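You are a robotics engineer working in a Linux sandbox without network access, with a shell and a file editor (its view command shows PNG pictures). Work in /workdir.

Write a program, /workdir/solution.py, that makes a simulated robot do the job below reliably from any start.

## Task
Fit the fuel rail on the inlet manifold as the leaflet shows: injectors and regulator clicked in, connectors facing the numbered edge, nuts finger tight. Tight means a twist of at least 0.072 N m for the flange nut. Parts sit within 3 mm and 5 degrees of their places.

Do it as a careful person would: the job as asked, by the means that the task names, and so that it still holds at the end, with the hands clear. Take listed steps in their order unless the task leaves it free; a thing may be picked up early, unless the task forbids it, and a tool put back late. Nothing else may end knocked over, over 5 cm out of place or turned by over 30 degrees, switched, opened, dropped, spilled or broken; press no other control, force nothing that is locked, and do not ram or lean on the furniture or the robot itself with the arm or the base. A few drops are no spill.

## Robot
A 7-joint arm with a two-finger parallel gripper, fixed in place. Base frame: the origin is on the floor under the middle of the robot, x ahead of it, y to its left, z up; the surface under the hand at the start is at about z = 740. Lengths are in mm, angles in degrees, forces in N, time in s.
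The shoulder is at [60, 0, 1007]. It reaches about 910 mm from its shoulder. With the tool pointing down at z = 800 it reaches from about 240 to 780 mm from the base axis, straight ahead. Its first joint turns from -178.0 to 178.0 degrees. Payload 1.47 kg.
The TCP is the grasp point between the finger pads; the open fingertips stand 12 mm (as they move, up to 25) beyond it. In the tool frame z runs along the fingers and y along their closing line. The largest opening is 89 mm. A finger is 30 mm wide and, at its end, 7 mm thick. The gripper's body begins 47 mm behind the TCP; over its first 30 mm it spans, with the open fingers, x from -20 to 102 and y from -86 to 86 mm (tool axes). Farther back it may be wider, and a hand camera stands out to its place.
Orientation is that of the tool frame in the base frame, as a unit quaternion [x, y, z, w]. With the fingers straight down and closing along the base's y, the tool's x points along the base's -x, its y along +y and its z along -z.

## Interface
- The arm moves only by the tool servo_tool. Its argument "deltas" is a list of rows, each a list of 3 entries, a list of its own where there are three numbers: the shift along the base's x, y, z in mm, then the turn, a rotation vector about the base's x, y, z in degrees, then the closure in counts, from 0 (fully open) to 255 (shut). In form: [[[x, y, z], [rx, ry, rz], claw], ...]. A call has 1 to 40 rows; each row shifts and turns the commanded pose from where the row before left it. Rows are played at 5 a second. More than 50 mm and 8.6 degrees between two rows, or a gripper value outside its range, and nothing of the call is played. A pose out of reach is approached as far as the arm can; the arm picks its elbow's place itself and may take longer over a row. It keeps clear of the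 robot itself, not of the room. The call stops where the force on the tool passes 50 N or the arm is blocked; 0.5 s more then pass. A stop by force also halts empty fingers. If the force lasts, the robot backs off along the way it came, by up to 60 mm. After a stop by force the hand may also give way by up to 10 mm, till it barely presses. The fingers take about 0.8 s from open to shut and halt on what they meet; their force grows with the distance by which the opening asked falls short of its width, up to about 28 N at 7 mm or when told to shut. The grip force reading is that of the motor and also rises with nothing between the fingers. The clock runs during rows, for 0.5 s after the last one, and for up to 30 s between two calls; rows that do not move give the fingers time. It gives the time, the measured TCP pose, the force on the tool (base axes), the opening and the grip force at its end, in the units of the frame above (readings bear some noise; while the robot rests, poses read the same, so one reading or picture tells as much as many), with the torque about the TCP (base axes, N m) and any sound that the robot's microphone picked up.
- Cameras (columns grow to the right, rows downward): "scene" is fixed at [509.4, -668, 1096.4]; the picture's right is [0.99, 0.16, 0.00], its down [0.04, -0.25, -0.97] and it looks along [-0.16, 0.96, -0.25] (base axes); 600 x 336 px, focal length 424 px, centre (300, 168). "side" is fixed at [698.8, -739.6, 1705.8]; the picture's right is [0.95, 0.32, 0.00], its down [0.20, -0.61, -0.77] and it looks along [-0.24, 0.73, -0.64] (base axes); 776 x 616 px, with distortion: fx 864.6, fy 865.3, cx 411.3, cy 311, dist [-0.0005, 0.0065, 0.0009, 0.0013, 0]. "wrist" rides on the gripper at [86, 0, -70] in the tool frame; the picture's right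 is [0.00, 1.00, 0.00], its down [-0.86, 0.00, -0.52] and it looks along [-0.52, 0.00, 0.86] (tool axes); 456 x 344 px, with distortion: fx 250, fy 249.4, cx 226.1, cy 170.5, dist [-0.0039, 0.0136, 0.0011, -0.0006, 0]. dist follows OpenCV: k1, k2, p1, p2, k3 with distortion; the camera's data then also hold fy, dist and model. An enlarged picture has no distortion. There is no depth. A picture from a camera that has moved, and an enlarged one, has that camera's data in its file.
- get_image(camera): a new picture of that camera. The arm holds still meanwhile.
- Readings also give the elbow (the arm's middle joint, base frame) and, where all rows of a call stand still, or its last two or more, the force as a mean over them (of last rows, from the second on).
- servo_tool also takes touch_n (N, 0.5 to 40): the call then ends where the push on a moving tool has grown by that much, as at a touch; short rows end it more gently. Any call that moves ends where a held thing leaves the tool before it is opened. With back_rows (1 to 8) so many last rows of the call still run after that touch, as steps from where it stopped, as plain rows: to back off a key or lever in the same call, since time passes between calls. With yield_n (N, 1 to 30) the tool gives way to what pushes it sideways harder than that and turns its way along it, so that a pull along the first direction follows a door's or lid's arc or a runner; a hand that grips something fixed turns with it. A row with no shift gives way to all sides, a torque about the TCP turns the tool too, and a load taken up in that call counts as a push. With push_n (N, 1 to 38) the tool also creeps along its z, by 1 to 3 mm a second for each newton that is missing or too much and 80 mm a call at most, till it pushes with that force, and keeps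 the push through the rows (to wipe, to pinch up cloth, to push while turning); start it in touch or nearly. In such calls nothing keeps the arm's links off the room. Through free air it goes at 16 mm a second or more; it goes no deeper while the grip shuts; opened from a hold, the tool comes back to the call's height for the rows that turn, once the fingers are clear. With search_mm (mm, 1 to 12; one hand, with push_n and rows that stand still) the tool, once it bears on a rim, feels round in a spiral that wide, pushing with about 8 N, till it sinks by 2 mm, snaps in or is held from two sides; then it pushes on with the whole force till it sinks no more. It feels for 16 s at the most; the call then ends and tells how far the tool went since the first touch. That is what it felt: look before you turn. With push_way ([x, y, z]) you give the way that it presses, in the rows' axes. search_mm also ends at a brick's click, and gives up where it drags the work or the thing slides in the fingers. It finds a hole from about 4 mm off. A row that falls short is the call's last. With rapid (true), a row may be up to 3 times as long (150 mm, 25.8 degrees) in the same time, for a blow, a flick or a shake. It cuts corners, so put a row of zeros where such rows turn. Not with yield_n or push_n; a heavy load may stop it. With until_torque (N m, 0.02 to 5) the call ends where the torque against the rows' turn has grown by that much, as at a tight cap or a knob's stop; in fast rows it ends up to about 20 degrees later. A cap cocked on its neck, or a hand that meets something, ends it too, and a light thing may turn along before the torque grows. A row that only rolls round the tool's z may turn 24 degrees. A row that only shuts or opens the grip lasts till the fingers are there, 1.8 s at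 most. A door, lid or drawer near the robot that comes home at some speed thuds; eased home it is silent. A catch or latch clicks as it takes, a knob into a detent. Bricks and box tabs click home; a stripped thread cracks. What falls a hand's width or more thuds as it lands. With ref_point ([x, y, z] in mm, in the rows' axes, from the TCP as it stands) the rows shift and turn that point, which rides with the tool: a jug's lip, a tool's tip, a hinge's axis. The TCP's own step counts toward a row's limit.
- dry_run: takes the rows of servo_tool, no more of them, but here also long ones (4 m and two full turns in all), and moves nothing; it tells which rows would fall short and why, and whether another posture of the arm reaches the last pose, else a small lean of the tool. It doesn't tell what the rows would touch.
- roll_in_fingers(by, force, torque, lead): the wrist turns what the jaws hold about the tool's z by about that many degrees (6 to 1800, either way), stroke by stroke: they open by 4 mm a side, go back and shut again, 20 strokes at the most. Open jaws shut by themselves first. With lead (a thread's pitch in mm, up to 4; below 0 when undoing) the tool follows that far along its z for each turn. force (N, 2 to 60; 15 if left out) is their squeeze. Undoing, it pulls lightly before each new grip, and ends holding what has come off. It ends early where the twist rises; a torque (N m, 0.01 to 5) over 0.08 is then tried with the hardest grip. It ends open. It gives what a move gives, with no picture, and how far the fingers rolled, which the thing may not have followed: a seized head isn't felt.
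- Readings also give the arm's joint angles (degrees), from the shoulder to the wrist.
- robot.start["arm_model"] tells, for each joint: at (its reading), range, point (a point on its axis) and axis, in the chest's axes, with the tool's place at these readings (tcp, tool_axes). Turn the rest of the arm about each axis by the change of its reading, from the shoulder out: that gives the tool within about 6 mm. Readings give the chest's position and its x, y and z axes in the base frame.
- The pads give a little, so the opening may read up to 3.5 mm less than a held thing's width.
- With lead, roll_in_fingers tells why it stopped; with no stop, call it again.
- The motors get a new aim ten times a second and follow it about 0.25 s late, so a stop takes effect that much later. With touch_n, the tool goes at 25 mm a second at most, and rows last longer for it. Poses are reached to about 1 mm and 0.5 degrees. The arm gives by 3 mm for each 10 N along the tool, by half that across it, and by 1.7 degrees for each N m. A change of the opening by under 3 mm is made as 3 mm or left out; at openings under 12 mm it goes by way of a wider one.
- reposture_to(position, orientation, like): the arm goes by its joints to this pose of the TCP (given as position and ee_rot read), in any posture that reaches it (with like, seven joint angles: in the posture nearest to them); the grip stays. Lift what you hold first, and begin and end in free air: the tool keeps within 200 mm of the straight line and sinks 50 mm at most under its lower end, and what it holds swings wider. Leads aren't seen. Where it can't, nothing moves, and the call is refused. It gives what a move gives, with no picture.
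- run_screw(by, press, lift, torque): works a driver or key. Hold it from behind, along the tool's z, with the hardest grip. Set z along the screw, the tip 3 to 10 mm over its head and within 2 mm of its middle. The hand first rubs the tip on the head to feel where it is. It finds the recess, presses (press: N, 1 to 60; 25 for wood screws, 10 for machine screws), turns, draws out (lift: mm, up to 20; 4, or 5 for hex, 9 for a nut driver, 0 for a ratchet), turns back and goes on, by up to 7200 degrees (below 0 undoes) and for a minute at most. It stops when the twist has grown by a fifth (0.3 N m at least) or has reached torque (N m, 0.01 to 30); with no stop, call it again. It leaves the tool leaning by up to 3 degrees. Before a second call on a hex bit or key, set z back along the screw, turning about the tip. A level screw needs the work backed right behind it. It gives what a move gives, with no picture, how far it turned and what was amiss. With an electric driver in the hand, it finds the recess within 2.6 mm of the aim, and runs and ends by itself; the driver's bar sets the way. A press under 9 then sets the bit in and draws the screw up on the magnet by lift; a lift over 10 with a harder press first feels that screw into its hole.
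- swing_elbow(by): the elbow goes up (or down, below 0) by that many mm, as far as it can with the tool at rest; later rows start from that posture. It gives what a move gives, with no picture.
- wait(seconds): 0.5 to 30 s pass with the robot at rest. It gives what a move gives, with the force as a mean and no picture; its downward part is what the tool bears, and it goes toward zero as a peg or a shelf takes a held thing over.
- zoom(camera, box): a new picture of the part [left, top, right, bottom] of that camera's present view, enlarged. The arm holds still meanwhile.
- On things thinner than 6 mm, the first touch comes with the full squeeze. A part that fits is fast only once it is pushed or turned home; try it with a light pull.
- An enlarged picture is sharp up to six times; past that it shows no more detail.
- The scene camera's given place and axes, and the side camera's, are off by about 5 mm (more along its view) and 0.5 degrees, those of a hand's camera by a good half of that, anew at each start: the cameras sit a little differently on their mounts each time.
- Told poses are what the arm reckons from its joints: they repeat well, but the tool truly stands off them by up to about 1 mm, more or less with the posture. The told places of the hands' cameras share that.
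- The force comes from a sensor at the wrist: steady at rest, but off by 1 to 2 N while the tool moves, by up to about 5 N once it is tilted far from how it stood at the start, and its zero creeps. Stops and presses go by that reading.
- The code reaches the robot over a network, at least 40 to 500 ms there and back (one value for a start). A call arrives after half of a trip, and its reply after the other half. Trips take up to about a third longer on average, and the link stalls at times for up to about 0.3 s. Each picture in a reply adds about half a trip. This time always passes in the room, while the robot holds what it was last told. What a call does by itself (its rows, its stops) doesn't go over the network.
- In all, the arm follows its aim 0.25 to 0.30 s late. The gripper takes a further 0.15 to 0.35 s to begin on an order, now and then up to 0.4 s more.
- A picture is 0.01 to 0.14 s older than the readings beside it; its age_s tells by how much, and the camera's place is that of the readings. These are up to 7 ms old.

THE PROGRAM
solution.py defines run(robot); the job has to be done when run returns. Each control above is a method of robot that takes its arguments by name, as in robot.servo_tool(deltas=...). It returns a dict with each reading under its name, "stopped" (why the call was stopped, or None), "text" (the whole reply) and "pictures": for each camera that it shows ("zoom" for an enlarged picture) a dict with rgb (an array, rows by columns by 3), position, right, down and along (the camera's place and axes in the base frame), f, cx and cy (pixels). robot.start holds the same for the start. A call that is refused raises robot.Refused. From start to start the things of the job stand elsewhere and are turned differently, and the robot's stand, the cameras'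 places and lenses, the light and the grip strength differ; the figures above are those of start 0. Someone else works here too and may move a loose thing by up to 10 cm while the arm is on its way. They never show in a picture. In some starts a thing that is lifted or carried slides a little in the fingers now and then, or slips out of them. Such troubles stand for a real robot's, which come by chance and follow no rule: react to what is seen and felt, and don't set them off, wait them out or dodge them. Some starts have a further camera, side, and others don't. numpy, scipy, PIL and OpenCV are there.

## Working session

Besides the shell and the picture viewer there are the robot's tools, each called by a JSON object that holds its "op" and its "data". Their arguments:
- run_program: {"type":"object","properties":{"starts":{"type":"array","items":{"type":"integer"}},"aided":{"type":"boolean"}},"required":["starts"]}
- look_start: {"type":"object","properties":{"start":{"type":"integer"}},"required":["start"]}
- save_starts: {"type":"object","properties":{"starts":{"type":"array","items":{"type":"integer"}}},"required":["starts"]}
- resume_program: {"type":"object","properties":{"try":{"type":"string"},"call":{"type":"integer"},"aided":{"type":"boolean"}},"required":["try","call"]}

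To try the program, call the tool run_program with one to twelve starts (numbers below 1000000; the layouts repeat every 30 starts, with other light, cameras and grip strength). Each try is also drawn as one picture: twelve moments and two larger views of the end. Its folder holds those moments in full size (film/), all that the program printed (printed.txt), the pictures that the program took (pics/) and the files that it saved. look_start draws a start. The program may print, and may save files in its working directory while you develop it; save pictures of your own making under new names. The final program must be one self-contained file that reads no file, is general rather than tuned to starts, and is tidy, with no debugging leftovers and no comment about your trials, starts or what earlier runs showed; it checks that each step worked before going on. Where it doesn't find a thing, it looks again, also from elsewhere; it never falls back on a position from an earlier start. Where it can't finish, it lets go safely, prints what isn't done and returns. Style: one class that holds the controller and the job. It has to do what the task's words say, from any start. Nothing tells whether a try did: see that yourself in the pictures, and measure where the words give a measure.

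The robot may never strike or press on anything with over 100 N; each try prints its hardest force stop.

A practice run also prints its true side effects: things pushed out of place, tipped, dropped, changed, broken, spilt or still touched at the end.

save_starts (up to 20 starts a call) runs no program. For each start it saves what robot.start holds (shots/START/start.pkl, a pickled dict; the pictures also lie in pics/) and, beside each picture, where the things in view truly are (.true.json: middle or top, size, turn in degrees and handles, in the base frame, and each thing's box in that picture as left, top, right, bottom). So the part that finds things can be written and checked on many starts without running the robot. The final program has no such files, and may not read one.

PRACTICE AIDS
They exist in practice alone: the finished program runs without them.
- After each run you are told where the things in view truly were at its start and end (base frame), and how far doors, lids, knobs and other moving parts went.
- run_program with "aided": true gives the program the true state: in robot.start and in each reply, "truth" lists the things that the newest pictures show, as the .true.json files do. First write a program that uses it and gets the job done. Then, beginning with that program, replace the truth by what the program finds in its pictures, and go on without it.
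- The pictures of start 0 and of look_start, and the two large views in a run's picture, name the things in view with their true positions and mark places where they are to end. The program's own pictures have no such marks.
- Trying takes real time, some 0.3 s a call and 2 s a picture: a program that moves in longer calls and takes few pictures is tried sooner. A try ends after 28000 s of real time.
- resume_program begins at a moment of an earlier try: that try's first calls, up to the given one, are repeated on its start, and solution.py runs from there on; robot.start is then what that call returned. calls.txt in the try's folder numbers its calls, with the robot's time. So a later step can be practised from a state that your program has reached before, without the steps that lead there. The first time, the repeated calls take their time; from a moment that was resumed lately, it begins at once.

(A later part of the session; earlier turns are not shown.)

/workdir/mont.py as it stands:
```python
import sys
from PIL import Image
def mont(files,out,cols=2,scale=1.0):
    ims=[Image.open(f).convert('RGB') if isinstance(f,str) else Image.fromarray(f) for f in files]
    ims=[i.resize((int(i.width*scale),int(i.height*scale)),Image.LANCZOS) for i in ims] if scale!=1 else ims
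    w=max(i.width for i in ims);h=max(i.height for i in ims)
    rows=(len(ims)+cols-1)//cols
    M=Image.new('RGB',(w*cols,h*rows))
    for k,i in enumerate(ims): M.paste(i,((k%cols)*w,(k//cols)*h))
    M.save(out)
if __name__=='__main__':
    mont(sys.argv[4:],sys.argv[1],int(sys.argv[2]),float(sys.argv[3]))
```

View /workdir/v/a.png

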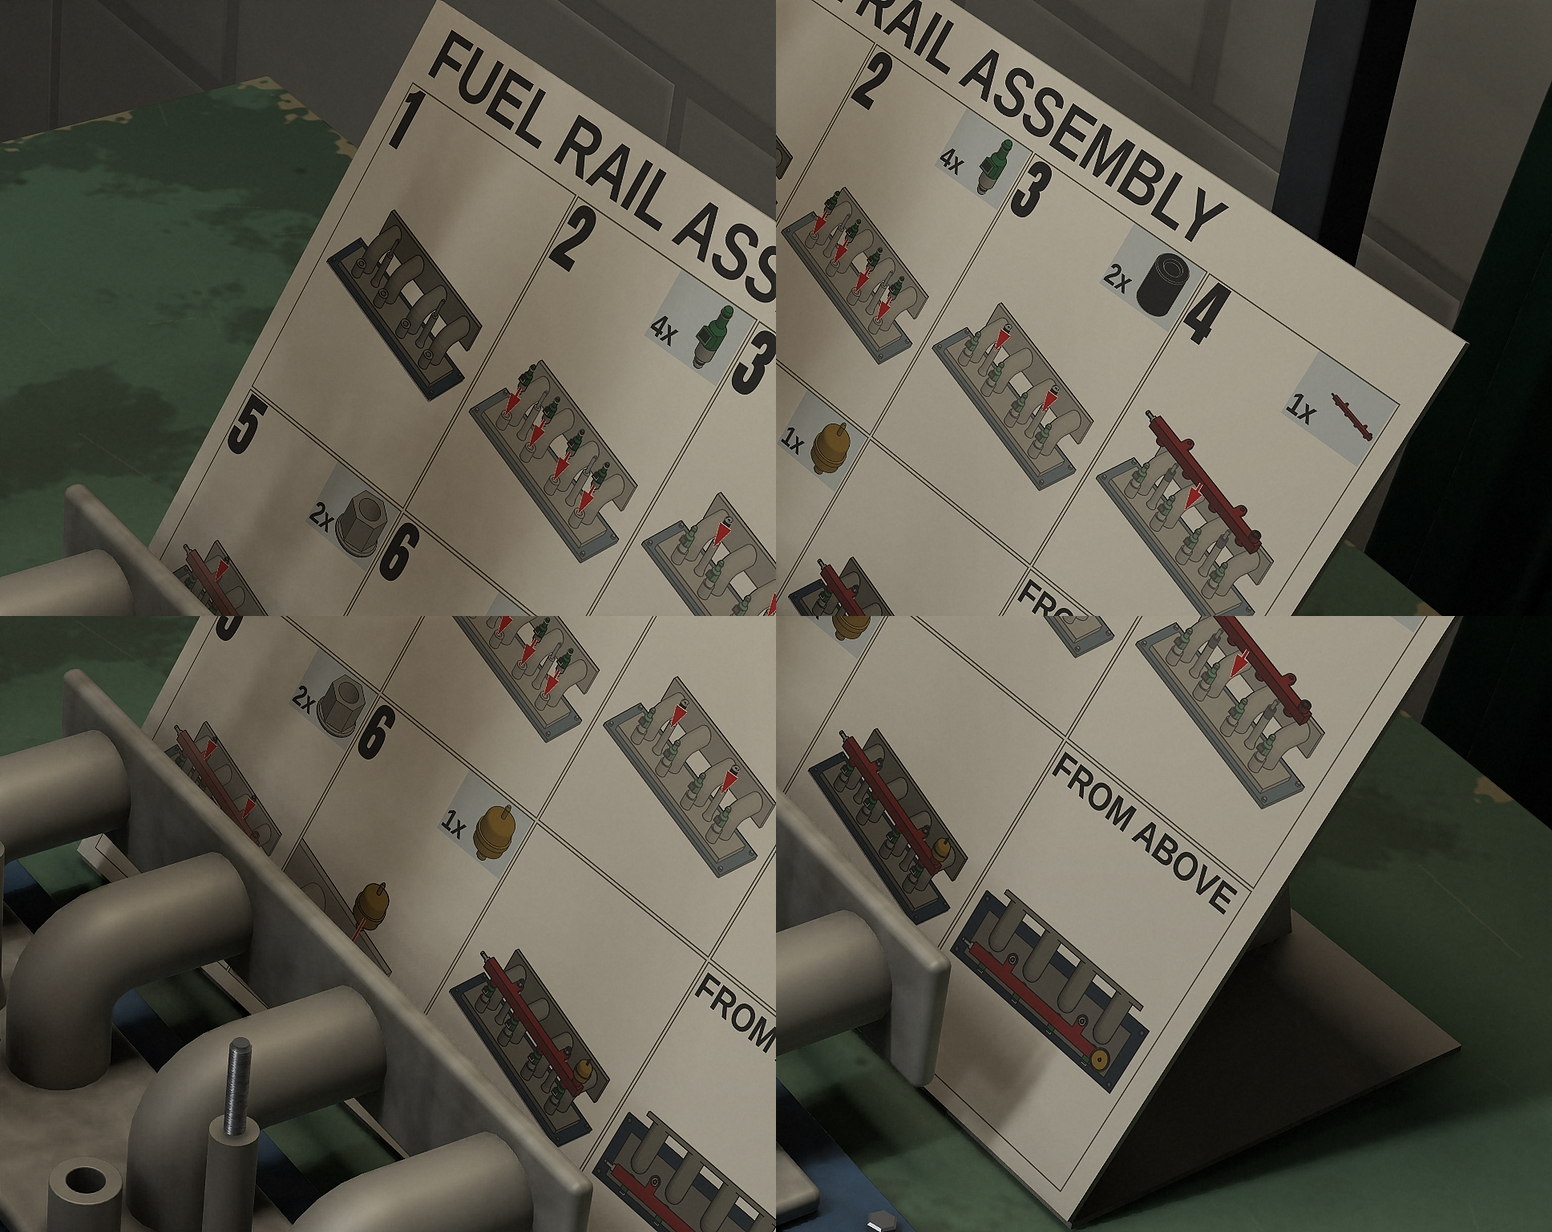

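View /workdir/v/c.png

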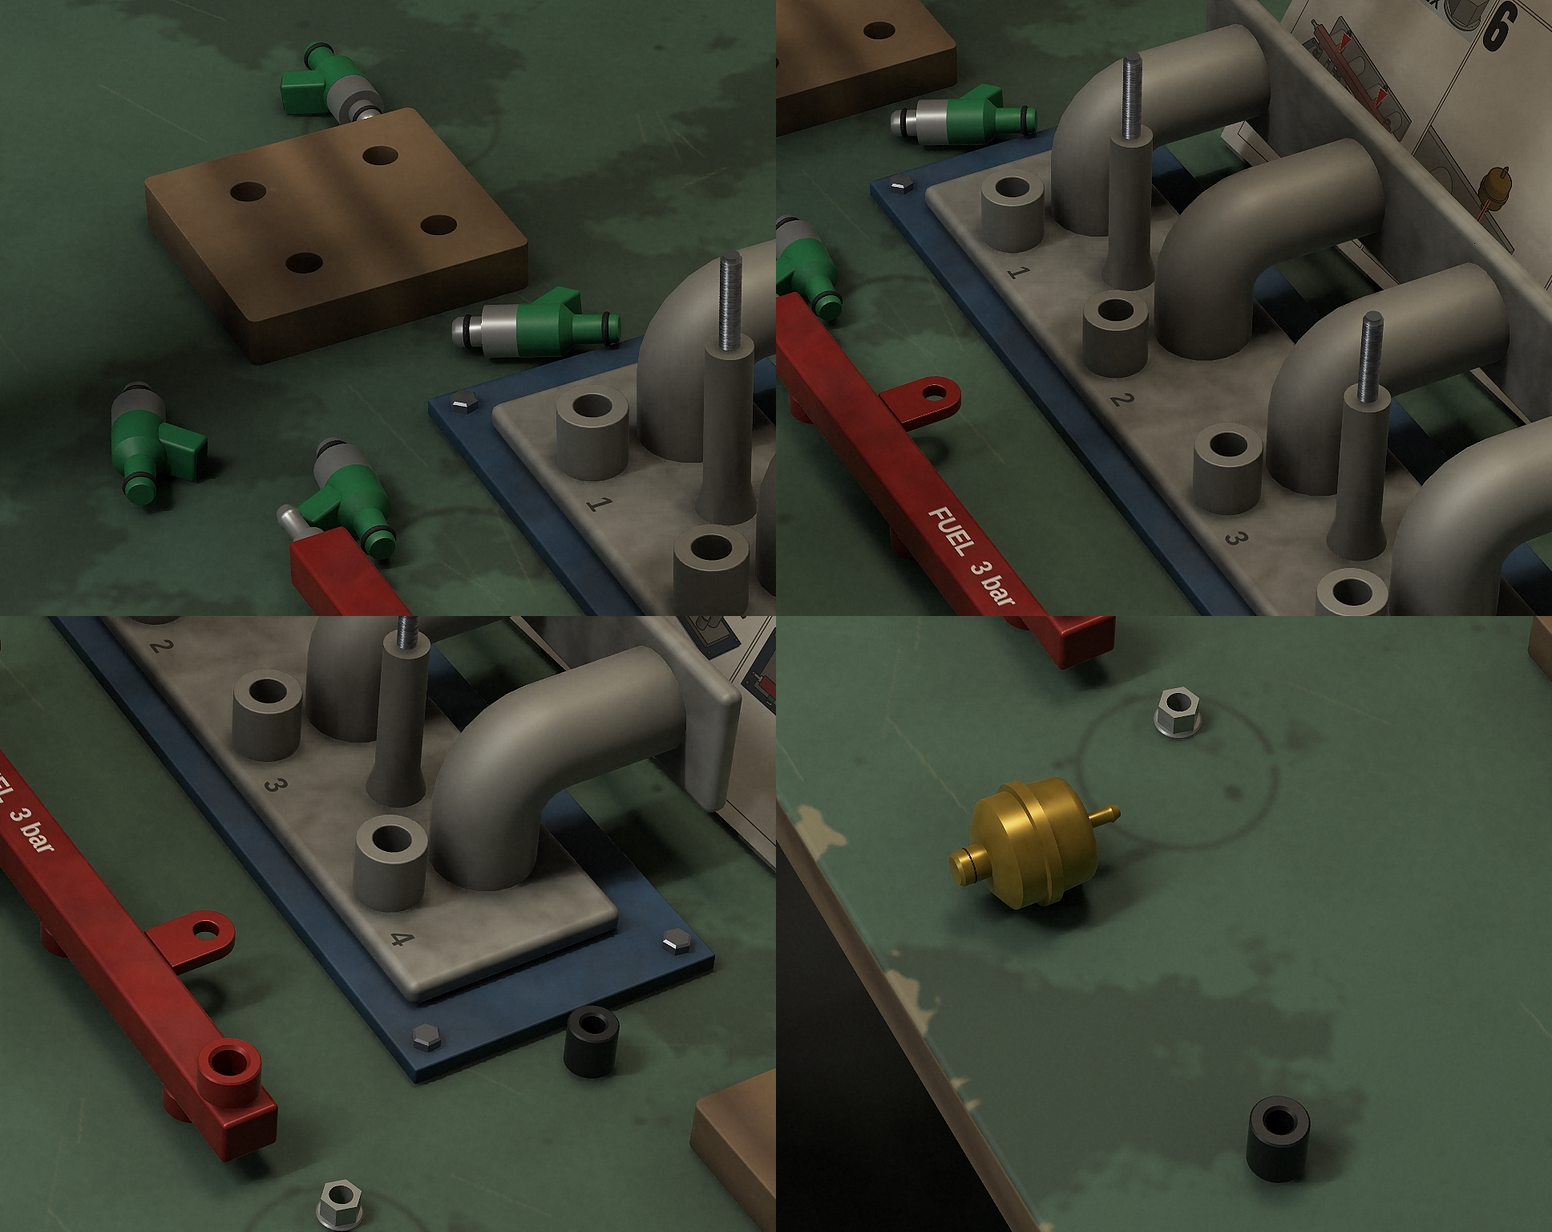

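```bash
cd /workdir; python3 mont.py v/a.png 3 0.8 $(for s in 1 2 3 4 5 6 7 8 9; do echo shots/$s/pics/000_side.png; done); python3 mont.py v/b.png 5 0.8 $(for s in $(seq 0 29); do echo shots/$s/pics/000_wrist.png; done)
```

```text
(no output)
```

View /workdir/v/a.png

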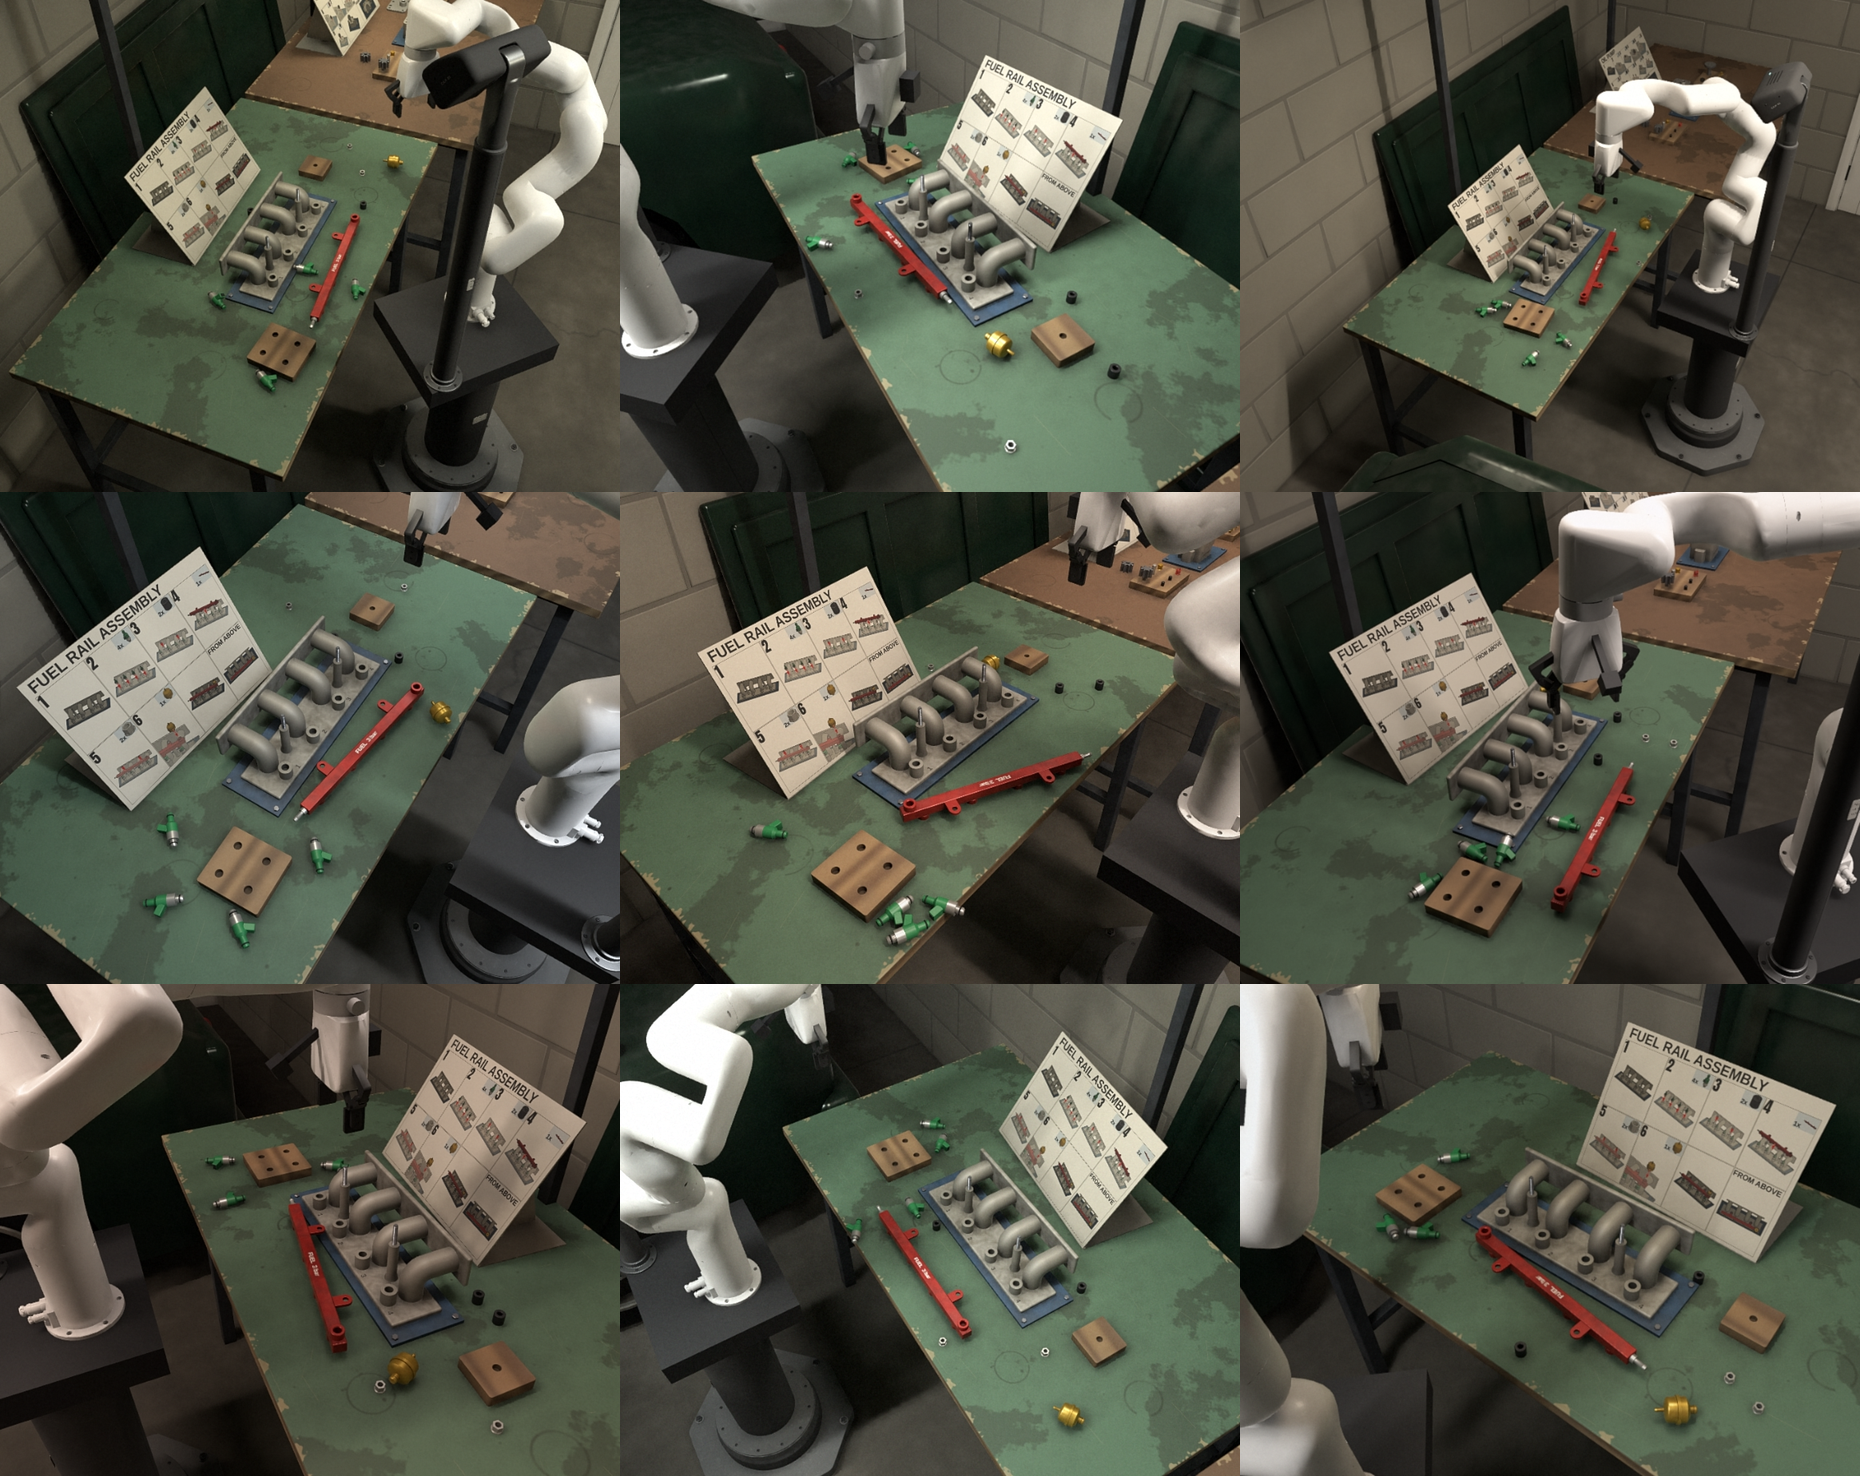

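View /workdir/v/b.png

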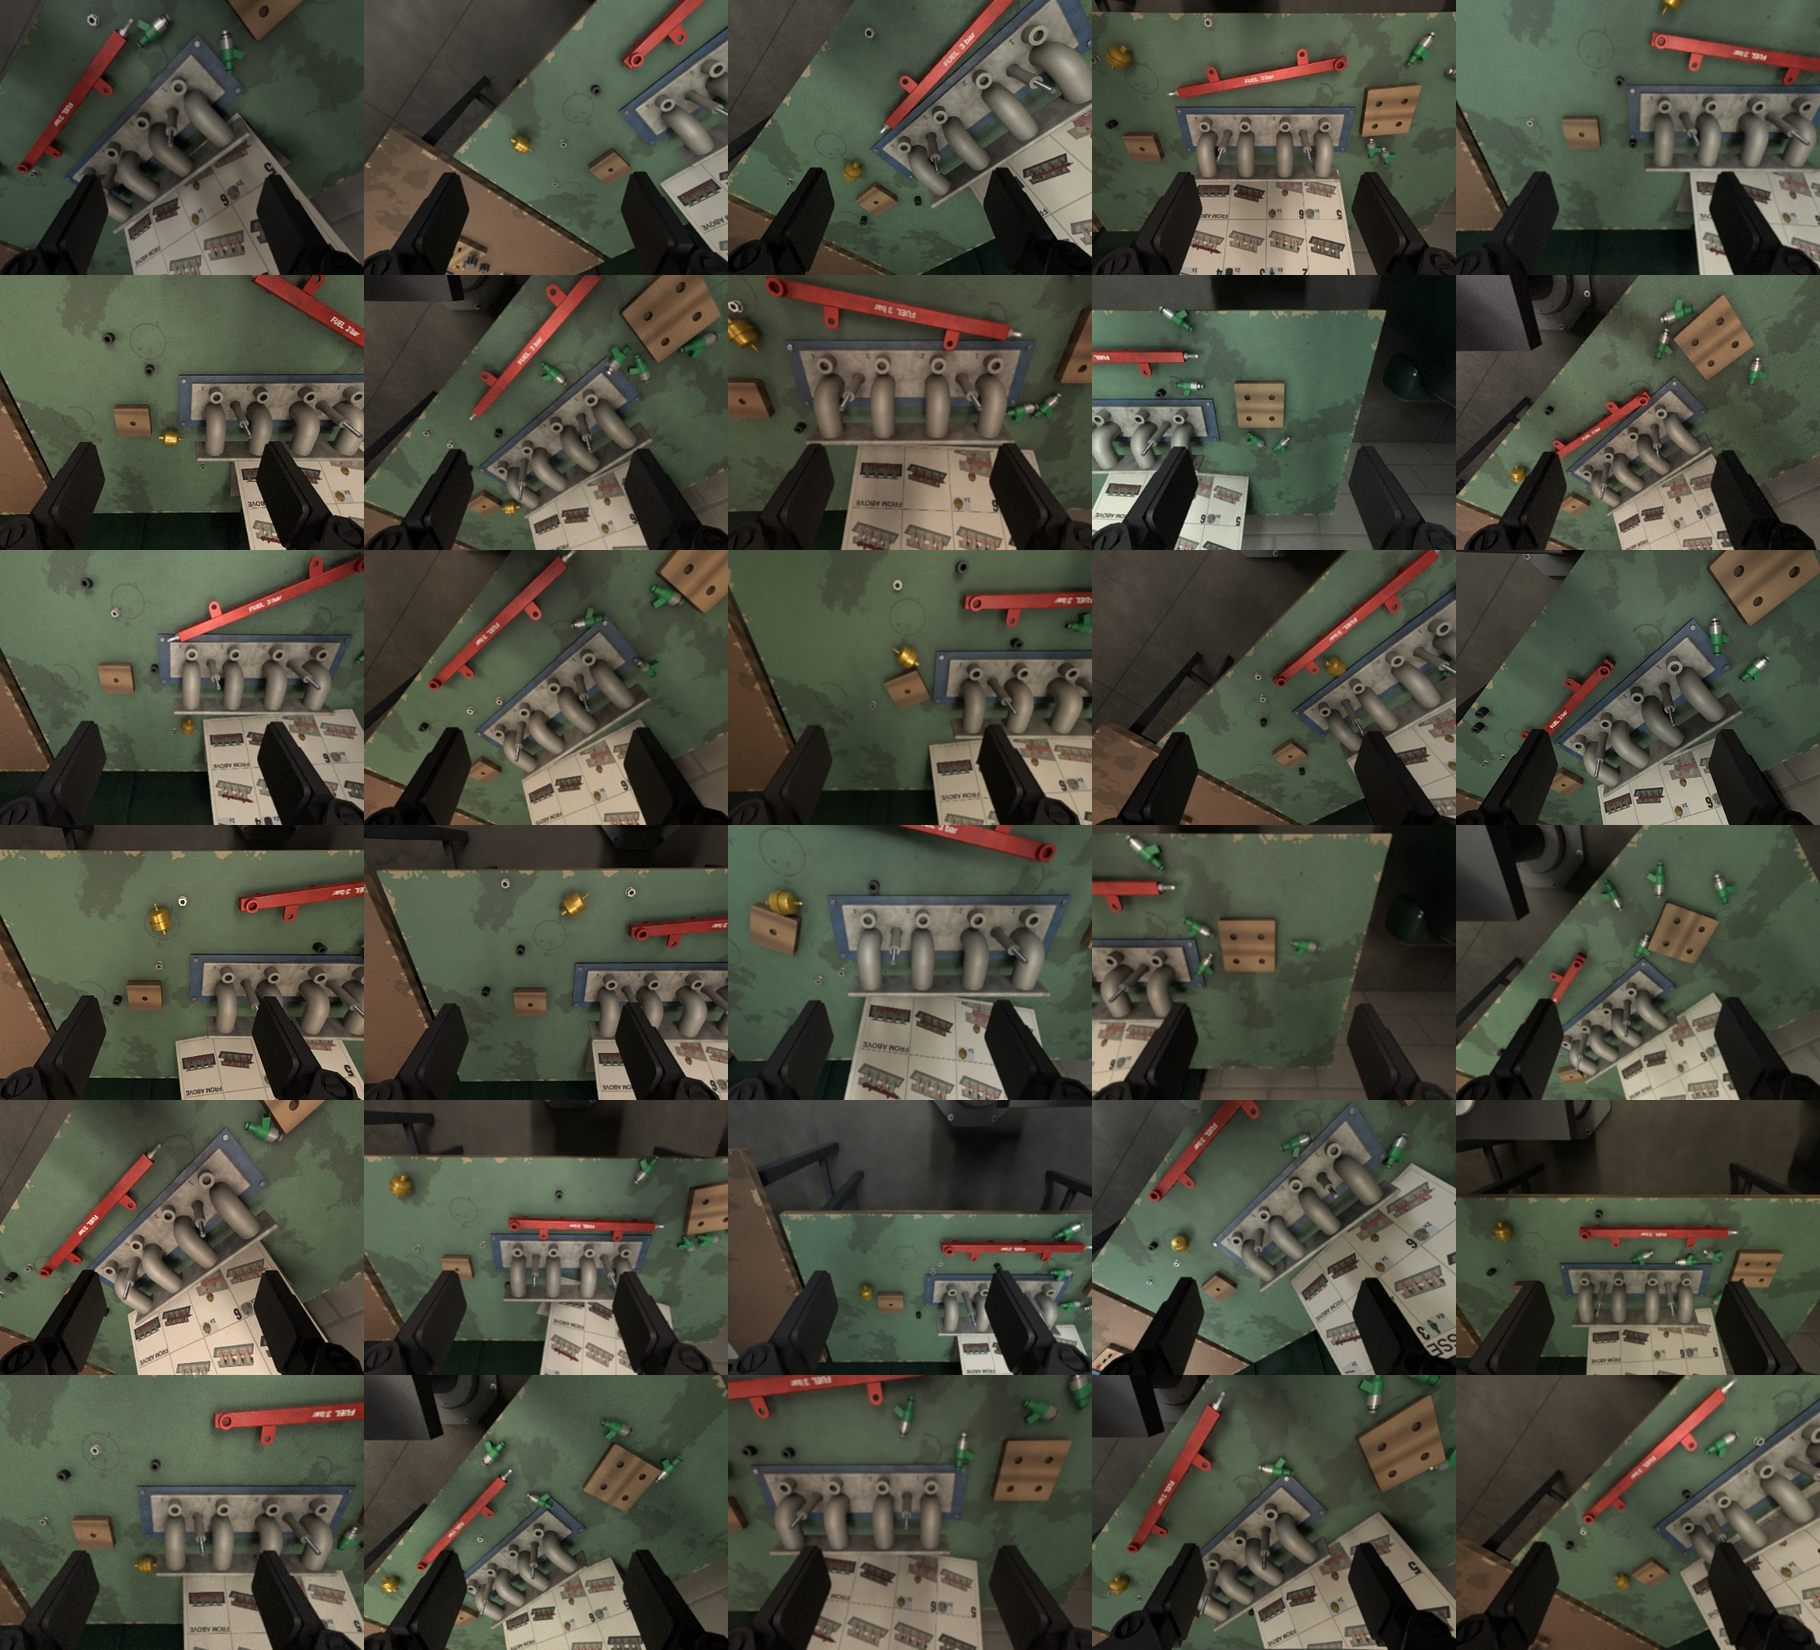

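```bash
cd /workdir; cat > lay.py <<'E'
import json,pickle,numpy as np
def truth(s):
    T={}
    for c in ['scene','wrist','side']:
        for t in json.load(open(f'/workdir/shots/{s}/pics/000_{c}.true.json'))['things']: T[(t['name'],tuple(t['centre']))]=t
    return [t for k,t in sorted(T.items())]
def start(s): return pickle.load(open(f'/workdir/shots/{s}/start.pkl','rb'))
E
python3 - <<'E'
from lay import *
keys=set()
for s in range(30):
    T=truth(s)
    for t in T: keys|=set(t)
    print(s,' | '.join(f"{t['name'].split()[-1][:3] if 'block' not in t['name'] else t['name'][:3]+'B'} {t['centre'][0]:.0f},{t['centre'][1]:.0f}"+(f" y{t['yaw']:.0f}" if t['name'] in('fuel rail','injector block','regulator block','fuel rail leaflet') else '')+(f" T{t['tilt']} z{t['centre'][2]:.0f}" if t['tilt'] not in(0,90) or (t['name']=='fuel injector' and t['centre'][2]!=750) else '') for t in T))
    for t in T:
        if t['name'] in('flange nut','rail spacer','fuel rail') and (t['tilt']!=0 or t['foot_top_z'][0]!=740): print('   ODD',t)
        if t['name']=='pressure regulator' and (t['tilt']!=90 or t['centre'][2]!=761): print('   ODD',t)
print(keys)
for s in range(30):
    d=start(s); print(s,[ (c,np.round(p['position']).tolist(),round(p['f'])) for c,p in d['pictures'].items() if c!='wrist'], d['pictures']['wrist']['f'])
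E
```

```text
0 nut 205,299 | nut 526,84 | inj 106,658 | inj 135,405 | inj 214,390 | inj 249,525 T85 z751 | rai 358,240 y-44 | lea 585,484 y-42 | injB 148,559 y-45 | reg 499,1 | spa 595,184 | spa 602,-80
1 nut 622,32 | nut 754,13 | inj 45,542 | inj 206,240 | inj 316,578 T90 z757 | inj 325,334 T98 z751 | rai 293,283 y-41 | reg 615,-67 | spa 485,94 | spa 588,398
2 nut 371,175 | nut 709,-62 | inj 168,628 | inj 232,286 | inj 303,721 | inj 375,562 | rai 394,300 y139 | reg 661,108 | spa 771,265 | spa 853,111
3 nut 307,41 | nut 377,-215 | inj 358,483 | inj 398,588 | inj 604,446 | inj 629,493 | rai 398,122 y100 | reg 371,-151 | spa 531,-239 | spa 765,-118
4 nut 577,-399 | nut 781,-197 | inj 378,293 | inj 421,468 | inj 557,511 | inj 641,404 | rai 441,68 y-98 | reg 334,-94 | spa 479,-187 | spa 631,-160 | regB 600,-280 y-90
5 nut 684,-19 | nut 760,-6 | inj 294,478 | inj 313,535 | inj 338,527 | inj 624,555 | rai 369,215 y65 | reg 645,-91 | spa 411,-204 | spa 474,-132 | regB 600,-180 y-90
6 nut 446,86 | nut 485,134 | inj 241,670 | inj 259,514 T109 z755 | inj 287,567 | inj 299,391 | rai 242,329 y138 | injB 184,594 y-45 | reg 728,269 | spa 447,263 | spa 572,165
7 nut 435,-331 | nut 551,-453 | inj 363,204 | inj 386,352 | inj 622,238 | inj 635,185 | rai 457,-62 y-100 | lea 827,34 y-94 | injB 500,290 y-90 | reg 476,-325 | spa 668,-240 | spa 672,-292
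8 nut 379,-364 | nut 545,-491 | inj 348,-15 | inj 506,-26 | inj 668,119 | inj 685,200 | rai 441,-186 y-90 | injB 550,140 y-90 | reg 499,-625 | spa 519,-101 | spa 701,-408
9 nut 627,135 | nut 653,80 | inj 85,526 | inj 153,510 | inj 212,724 | inj 442,608 | rai 366,308 y127 | injB 143,608 y-47 | reg 526,86 | spa 311,225 | spa 632,330
10 nut 392,-461 | nut 741,-337 | inj 331,181 | inj 391,291 | inj 478,132 | inj 580,214 | rai 357,-170 y113 | reg 707,-297 | spa 334,-507 | spa 523,-384 | regB 550,-480 y-90
11 nut 572,164 | nut 601,86 | inj 203,353 | inj 337,497 | inj 370,359 T85 z751 | inj 473,506 T102 z753 | rai 399,187 y-50 | injB 280,556 y-33 | reg 716,2 | spa 654,-49 | spa 862,-69
12 nut 313,-348 | nut 577,-419 | inj 259,108 | inj 366,370 | inj 380,8 | inj 500,411 | rai 352,-33 y-89 | reg 442,-335 | spa 286,-239 | spa 419,-111 | regB 526,-333 y-66
13 nut 496,-4 | nut 562,6 | inj 217,686 | inj 309,393 T91 z761 | inj 332,671 | inj 503,465 | rai 379,193 y-46 | reg 465,175 T104 z760 | spa 638,6 | spa 850,128
   ODD {'name': 'pressure regulator', 'centre': [465.0, 175.0, 760.0], 'size': [42.0, 42.0, 61.0], 'yaw': -31.0, 'tilt': 104, 'foot_top_z': [727.0, 792.0], 'box': [447, 314, 481, 337]}
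14 nut 629,-33 | nut 653,-88 | inj 51,558 | inj 89,424 | inj 289,481 T74 z753 | inj 361,572 | rai 471,138 y138 | injB 184,523 y-45 | reg 774,21 | spa 467,-20 | spa 514,-48
15 nut 323,-391 | nut 467,-442 | inj 350,204 | inj 425,6 T90 z753 | inj 446,284 | inj 535,132 | rai 312,-89 y-82 | reg 352,-433 | spa 418,-104 | spa 567,-552 | regB 550,-480 y-90
16 nut 262,-516 | nut 279,-279 | inj 429,200 | inj 465,114 | inj 538,134 | inj 561,298 | rai 350,-71 y-85 | reg 297,-386 | spa 400,-496 | spa 516,-590 | regB 550,-480 y-90
17 nut 605,-323 | nut 628,-380 | inj 319,203 | inj 400,315 | inj 552,362 | inj 563,261 | rai 315,-144 y78 | lea 774,-79 y-101 | reg 446,-392 | spa 300,-398 | spa 420,-234 | regB 501,-431 y-112
18 nut 362,-389 | nut 460,-107 | inj 315,128 | inj 465,183 | inj 507,413 | inj 554,190 T79 z752 | rai 391,-36 y-90 | injB 500,290 y-90 | reg 433,-326 | spa 480,-511 | spa 652,-284
19 nut 658,214 | inj 77,523 | inj 91,665 | inj 109,430 | inj 228,503 | rai 396,230 y145 | injB 193,587 y-19 | reg 739,311 | spa 625,23 | spa 628,148
20 nut 635,-17 | nut 730,-130 | inj 167,426 | inj 170,582 | inj 204,359 | inj 329,494 T90 z754 | rai 504,190 y-46 | lea 751,424 y-50 | injB 254,523 y-45 | reg 839,19 | spa 660,-67 | spa 793,141
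21 nut 573,-297 | nut 585,-487 | inj 360,99 | inj 519,398 | inj 550,320 | inj 566,269 | rai 513,-15 y-91 | reg 402,-456 | spa 423,-88 | spa 725,-240
22 nut 541,-231 | nut 575,-250 | inj 437,94 | inj 578,127 T90 z753 | inj 712,292 | inj 717,213 | rai 491,-36 y-90 | reg 648,-453 | spa 553,-63 | spa 766,-288
23 nut 606,46 | nut 677,-53 | inj 105,424 | inj 128,685 | inj 299,369 | inj 310,573 T75 z753 | rai 282,213 y-48 | lea 559,572 y-35 | reg 527,82 T49 z764 | spa 544,0 | spa 719,50
   ODD {'name': 'pressure regulator', 'centre': [527.0, 82.0, 764.0], 'size': [42.0, 42.0, 61.0], 'yaw': -151.0, 'tilt': 49, 'foot_top_z': [722.0, 806.0], 'box': [471, 411, 500, 441]}
24 nut 481,-17 | nut 705,5 | inj 449,569 | inj 464,371 | inj 467,495 | inj 624,624 | rai 388,409 y-90 | reg 374,15 | spa 329,260 | spa 515,-74
25 nut 364,-489 | nut 522,-641 | inj 451,193 | inj 510,240 | inj 569,64 | inj 592,120 | rai 318,-78 y-87 | reg 644,-420 | spa 392,-381 | spa 412,-560 | regB 550,-530 y-90
26 nut 420,276 | nut 744,-35 | inj 147,590 | inj 184,338 | inj 222,712 | inj 294,443 T78 z752 | rai 372,251 y-45 | injB 247,619 y-28 | reg 579,-21 | spa 550,193 | spa 626,99
27 nut 358,-522 | nut 535,-476 | inj 306,340 | inj 346,278 | inj 347,40 | inj 410,159 T84 z751 | rai 310,-86 y-84 | lea 761,9 y-102 | injB 450,290 y-90 | reg 452,-336 | spa 408,-258 | spa 412,-185
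28 nut 585,-22 | nut 619,42 | inj 60,665 | inj 91,593 | inj 200,766 | inj 214,446 T84 z751 | rai 259,254 y-39 | lea 534,589 y-46 | injB 180,669 y-56 | reg 536,29 | spa 676,374 | spa 806,61
29 nut 392,285 | nut 617,-94 | inj 111,549 | inj 190,368 | inj 289,561 | inj 402,213 | rai 440,75 y-46 | reg 791,1 | spa 509,156 | spa 660,-137
{'yaw', 'tilt', 'name', 'box', 'foot_top_z', 'centre', 'size'}
0 [('scene', [509.0, -668.0, 1096.0], 424), ('side', [699.0, -740.0, 1706.0], 865)] 250.0
1 [('scene', [-383.0, 768.0, 1289.0], 362), ('side', [-818.0, 759.0, 2093.0], 865)] 250.0
2 [('scene', [-733.0, 788.0, 1319.0], 462), ('side', [721.0, -469.0, 1465.0], 654)] 250.0
3 [('scene', [224.0, -707.0, 1108.0], 389), ('side', [-341.0, 1715.0, 2297.0], 865)] 250.0
4 [('scene', [-70.0, 862.0, 1146.0], 433), ('side', [164.0, 608.0, 1707.0], 712)] 250.0
5 [('scene', [531.0, -728.0, 1201.0], 402), ('side', [-26.0, 832.0, 1507.0], 703)] 250.0
6 [('scene', [388.0, -503.0, 1221.0], 425), ('side', [-581.0, 705.0, 1672.0], 865)] 250.0
7 [('scene', [260.0, -211.0, 1847.0], 415), ('side', [156.0, -777.0, 1445.0], 727)] 250.0
8 [('scene', [11.0, -1010.0, 1271.0], 414), ('side', [42.0, -940.0, 1974.0], 846)] 250.0
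9 [('scene', [564.0, -557.0, 1099.0], 440), ('side', [307.0, -331.0, 1598.0], 786)] 250.0
10 [('scene', [287.0, -965.0, 1218.0], 356), ('side', [27.0, 507.0, 1524.0], 686)] 250.0
11 [('scene', [-128.0, 762.0, 1308.0], 389), ('side', [696.0, -591.0, 2017.0], 865)] 250.0
12 [('scene', [-38.0, -1220.0, 1210.0], 462), ('side', [35.0, 756.0, 1474.0], 737)] 250.0
13 [('scene', [224.0, -15.0, 1871.0], 420), ('side', [-341.0, 549.0, 2023.0], 865)] 250.0
14 [('scene', [353.0, -683.0, 1291.0], 442), ('side', [467.0, -316.0, 1755.0], 757)] 250.0
15 [('scene', [158.0, -1032.0, 1250.0], 419), ('side', [1017.0, -397.0, 1627.0], 671)] 250.0
16 [('scene', [-86.0, -1328.0, 1343.0], 462), ('side', [141.0, 627.0, 1541.0], 783)] 250.0
17 [('scene', [23.0, -824.0, 1241.0], 418), ('side', [105.0, 744.0, 1427.0], 727)] 250.0
18 [('scene', [187.0, -977.0, 1086.0], 409), ('side', [100.0, -659.0, 1633.0], 650)] 250.0
19 [('scene', [-526.0, 527.0, 1220.0], 462), ('side', [664.0, -521.0, 1839.0], 851)] 250.0
20 [('scene', [739.0, -1037.0, 1236.0], 462), ('side', [476.0, -373.0, 1722.0], 730)] 250.0
21 [('scene', [-131.0, -697.0, 1255.0], 402), ('side', [417.0, 659.0, 1685.0], 618)] 250.0
22 [('scene', [96.0, -868.0, 1248.0], 455), ('side', [284.0, 567.0, 1609.0], 768)] 250.0
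23 [('scene', [911.0, -470.0, 1298.0], 358), ('side', [643.0, -574.0, 1958.0], 865)] 250.0
24 [('scene', [-249.0, 896.0, 1131.0], 462), ('side', [265.0, -368.0, 1609.0], 729)] 250.0
25 [('scene', [83.0, -1395.0, 1418.0], 462), ('side', [-107.0, 724.0, 1789.0], 865)] 250.0
26 [('scene', [-500.0, 521.0, 1287.0], 462), ('side', [336.0, -545.0, 1484.0], 798)] 250.0
27 [('scene', [52.0, 785.0, 1329.0], 370), ('side', [-209.0, -680.0, 1485.0], 698)] 250.0
28 [('scene', [1278.0, 1.0, 1264.0], 364), ('side', [527.0, -412.0, 1700.0], 679)] 250.0
29 [('scene', [389.0, -1070.0, 1372.0], 462), ('side', [741.0, -458.0, 1570.0], 673)] 250.0
```

```bash
cd /workdir; python3 - <<'E'
from lay import *
for s in range(0,30,2):
    d=start(s); print(s,d['position'],d['joint angles'],d['elbow'], np.round(d['pictures']['wrist']['position']-d['position'],1), d['pictures']['wrist']['cx'],d['pictures']['wrist']['cy'],d['pictures']['wrist']['dist'])
print(start(1)['arm_model'])
E
```

```text
0 [286.4, 439.6, 1042.0] [62.3, 2.9, 0.5, 101.1, 0.0, 75.9, -117.3] [91.1, 59.8, 1296.9] [-86.5   0.3  70.3] 226.1 170.5 [-0.0039  0.0136  0.0011 -0.0006  0.    ]
2 [431.6, 241.6, 1047.9] [34.1, -7.1, -0.9, 111.4, -0.2, 75.6, -146.9] [74.0, 8.1, 1303.9] [-86.4  -0.8  70.3] 226.1 170.5 [-0.0039  0.0136  0.0011 -0.0006  0.    ]
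4 [447.8, -154.4, 1093.2] [-48.5, -12.8, 23.3, 108.6, 5.1, 83.3, 153.7] [64.0, 27.0, 1303.2] [-85.7   0.   70.2] 226.1 170.5 [-0.0039  0.0136  0.0011 -0.0006  0.    ]
6 [233.7, 380.7, 1072.4] [64.9, -11.8, 0.5, 112.1, 0.1, 79.6, -114.7] [56.0, -8.1, 1304.8] [-86.7  -0.3  70.6] 226.1 170.5 [-0.0039  0.0136  0.0011 -0.0006  0.    ]
8 [389.8, 171.4, 1117.3] [67.2, -23.9, -30.4, 111.8, -11.8, 89.1, -140.8] [55.1, -81.9, 1293.1] [-86.7  -0.3  70.4] 226.1 170.5 [-0.0039  0.0136  0.0011 -0.0006  0.    ]
10 [386.0, -318.2, 1128.1] [-0.9, -4.3, -41.2, 94.0, -2.8, 89.2, 138.0] [76.8, -35.0, 1302.0] [-85.8   0.1  70.5] 226.1 170.5 [-0.0039  0.0136  0.0011 -0.0006  0.    ]
12 [372.0, -331.5, 1068.8] [-45.2, -4.7, -1.5, 105.5, -0.1, 79.2, 133.4] [79.1, -21.0, 1303.0] [-86.5   0.2  70.2] 226.1 170.5 [-0.0039  0.0136  0.0011 -0.0006  0.    ]
14 [266.5, 327.1, 1043.3] [57.8, -17.9, -0.1, 122.6, 0.0, 75.3, -122.2] [39.1, -33.8, 1301.9] [-85.9  -0.4  70.2] 226.1 170.5 [-0.0039  0.0136  0.0011 -0.0006  0.    ]
16 [284.7, -445.6, 1069.0] [-61.6, 3.9, -1.8, 95.6, 0.2, 80.5, 116.7] [92.7, -63.9, 1296.1] [-86.5   0.1  70.2] 226.1 170.5 [-0.0039  0.0136  0.0011 -0.0006  0.    ]
18 [388.4, 344.0, 1080.0] [43.7, -0.6, 2.6, 99.1, 0.0, 81.5, -133.8] [93.8, 35.9, 1301.0] [-86.   -0.4  70.5] 226.1 170.5 [-0.0039  0.0136  0.0011 -0.0006  0.    ]
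20 [399.0, 355.0, 1053.6] [44.9, 2.2, 1.5, 100.1, -0.1, 77.7, -133.6] [104.0, 45.9, 1298.1] [-85.9  -0.5  70.4] 226.1 170.5 [-0.0039  0.0136  0.0011 -0.0006  0.    ]
22 [262.1, -320.4, 1127.5] [-55.7, -18.1, -1.7, 108.9, -0.5, 89.1, 122.8] [36.1, 33.0, 1302.2] [-87.2   0.   70.5] 226.1 170.5 [-0.0039  0.0136  0.0011 -0.0006  0.    ]
24 [205.0, 352.8, 1137.4] [66.1, -17.1, 1.2, 106.4, 0.3, 90.8, -112.6] [43.8, -32.0, 1301.8] [-86.6   0.6  70.3] 226.1 170.5 [-0.0039  0.0136  0.0011 -0.0006  0.    ]
26 [160.4, 451.3, 1105.2] [76.5, -2.7, 1.0, 97.3, 0.0, 85.4, -102.5] [68.1, 37.9, 1301.9] [-86.8   0.4  69.9] 226.1 170.5 [-0.0039  0.0136  0.0011 -0.0006  0.    ]
28 [178.7, 441.0, 1043.4] [74.1, -4.5, 0.8, 109.3, 0.1, 75.1, -105.1] [67.2, 29.1, 1302.9] [-86.6  -0.4  70.3] 226.1 170.5 [-0.0039  0.0136  0.0011 -0.0006  0.    ]
{'at': [76.87, -43.81, -52.34, 114.31, -33.48, 95.02, -149.54], 'range': [[-175.0, 175.0], [-116.0, 118.0], [-175.0, 175.0], [-3.0, 181.0], [-175.0, 175.0], [-95.0, 178.0], [-175.0, 175.0]], 'point': [[60.0, 0.0, 0.0], [60.0, 0.0, 0.0], [13.9, -197.5, 211.4], [59.6, -184.4, 233.6], [370.4, -51.2, 328.4], [370.4, -51.2, 328.4], [436.1, -12.8, 231.5]], 'axis': [[0.0, 0.0, 1.0], [-0.9738, 0.2272, 0.0], [-0.1573, -0.6742, 0.7216], [-0.4652, 0.6951, 0.5481], [0.8586, 0.5049, 0.0884], [-0.5068, 0.8621, -0.0017], [0.0017, -0.0009, -1.0]], 'slides': [False, False, False, False, False, False, False], 'tcp': [436.3, -12.9, 81.7], 'tool_axes': [[-1.0, 0.0003, -0.0017], [0.0003, 1.0, -0.0009], [0.0017, -0.0009, -1.0]]}
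```

```bash
cd /workdir; cat > dev.py <<'E'
import numpy as np, pickle, time
from scipy.spatial.transform import Rotation as Rot
def Rz(a): return Rot.from_euler('z',a,degrees=True).as_matrix()
def Ry(a): return Rot.from_euler('y',a,degrees=True).as_matrix()
def Rx(a): return Rot.from_euler('x',a,degrees=True).as_matrix()
def down(yaw,pitch=0,roll=0):
    return Rz(yaw)@Ry(-pitch)@Rx(roll)@np.diag([1.,-1,-1])
class Dev:
    def __init__(s,robot):
        s.r=robot; s.claw=0; s.take(robot.start); s.shots=[]
    def take(s,r):
        if 'position' in r:
            s.last=r; s.p=np.array(r['position'],float); s.R=Rot.from_quat(r['ee_rot']).as_matrix()
        return r
    def show(s,tag=''):
        r=s.last
        print(tag,r['time'],r['position'],r['ee_rot'],'F',r['contact_force'],r.get('mean force'),'M',r['moment'],'gap',r['finger_gap'],r['gripper_force'],r['joint angles'],r['stopped'],{k:v for k,v in r.items() if k not in ('stopped','text','time','position','ee_rot','contact_force','mean force','moment','finger_gap','gripper_force','joint angles','elbow','chest position','chest axes','truth','pictures','arm_model',"joints allow a turn about the tool's z of")})
    def move(s,p,R=None,step=40,turn=8,hold=0,**kw):
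        R=s.R if R is None else R
        d=np.array(p,float)-s.p; w=Rot.from_matrix(R@s.R.T).as_rotvec(degrees=True)
        n=max(1,int(np.ceil(max(np.linalg.norm(d)/step,np.linalg.norm(w)/turn))))
        rows=[[list(d/n),list(w/n),s.claw]]*n+[[[0,0,0],[0,0,0],s.claw]]*hold
        for i in range(0,len(rows),40):
            r=s.take(s.r.servo_tool(deltas=rows[i:i+40],**kw))
        return r
    def grip(s,c):
        s.claw=c
        return s.take(s.r.servo_tool(deltas=[[[0,0,0],[0,0,0],c]]))
    def repost(s,p,R,like=None):
        kw={} if like is None else {'like':like}
        return s.take(s.r.reposture_to(position=list(map(float,p)),orientation=list(Rot.from_matrix(R).as_quat()),**kw))
    def pic(s,cam='wrist',box=None,tag=''):
        r=s.r.get_image(camera=cam) if box is None else s.r.zoom(camera=cam,box=[float(b) for b in box])
        p=dict(list(r['pictures'].values())[0]); p['tcp']=s.p.copy(); p['R']=s.R.copy(); p['tag']=tag; p['cam']=cam; p['gap']=s.last['finger_gap']; p['truth']=r.get('truth'); p['keys']=list(r.keys())
        s.shots.append(p); return p
    def aim(s,P,half,cam='wrist',tag=''):
        if cam=='wrist':
            c=s.p+s.R@np.array([86,0,-70.]); A=s.R@np.array([[0,1,0],[-.8562,0,-.5166],[-.5166,0,.8562]]).T; f,cx,cy,W,H=250,226.1,170.5,456,344
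        else:
            q=s.r.start['pictures'][cam]; c=q['position']; A=np.array([q['right'],q['down'],q['along']]).T; f,cx,cy=q['f'],q['cx'],q['cy']; H,W=q['rgb'].shape[:2]
        v=A.T@(np.array(P)-c); u,w=cx+f*v[0]/v[2],cy+f*v[1]/v[2]; h=f*half/v[2]
        hw=h*W/H
        u=np.clip(u,hw,W-hw); w=np.clip(w,h,H-h)
        return s.pic(cam,[u-hw,w-h,u+hw,w+h],tag)
    def save(s,name='shots.pkl'): pickle.dump(s.shots,open(name,'wb'))
E
cat > solution.py <<'E'
import sys,os,time; sys.path.insert(0,'/workdir')
print(os.getcwd())
from dev import *
def run(robot):
    d=Dev(robot); d.show()
    t=time.time()
    d.repost([450,-20,1050],down(0),like=[0,0,0,100,0,80,0]); d.show('repost')
    print(d.last['text'])
    for c in (0,64,128,192,255):
        d.grip(c); d.show(f'grip {c}')
        d.aim(d.p+[0,0,40],110,'side',f'grip{c}')
    d.grip(0)
    d.move(d.p,down(90)); d.show()
    d.aim(d.p+[0,0,60],130,'side','g90')
    d.aim(d.p+[0,0,60],130,'scene','g90')
    d.grip(255)
    d.aim(d.p+[0,0,60],130,'side','g90')
    d.pic()
    d.grip(0)
    for y in (-150,0,150):
        d.move([480,y,980],down(0,31.1),hold=1); d.show()
        d.pic()
    d.move([480,0,980],down(0,31.1),hold=1); d.show()
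    d.pic('wrist',[114,86,342,258]); d.pic('wrist',[190,143,266,200])
    print(d.shots[-1].keys(),d.shots[-1]['keys'])
    print(time.time()-t)
    d.save()
E
```

```text
(no output)
```

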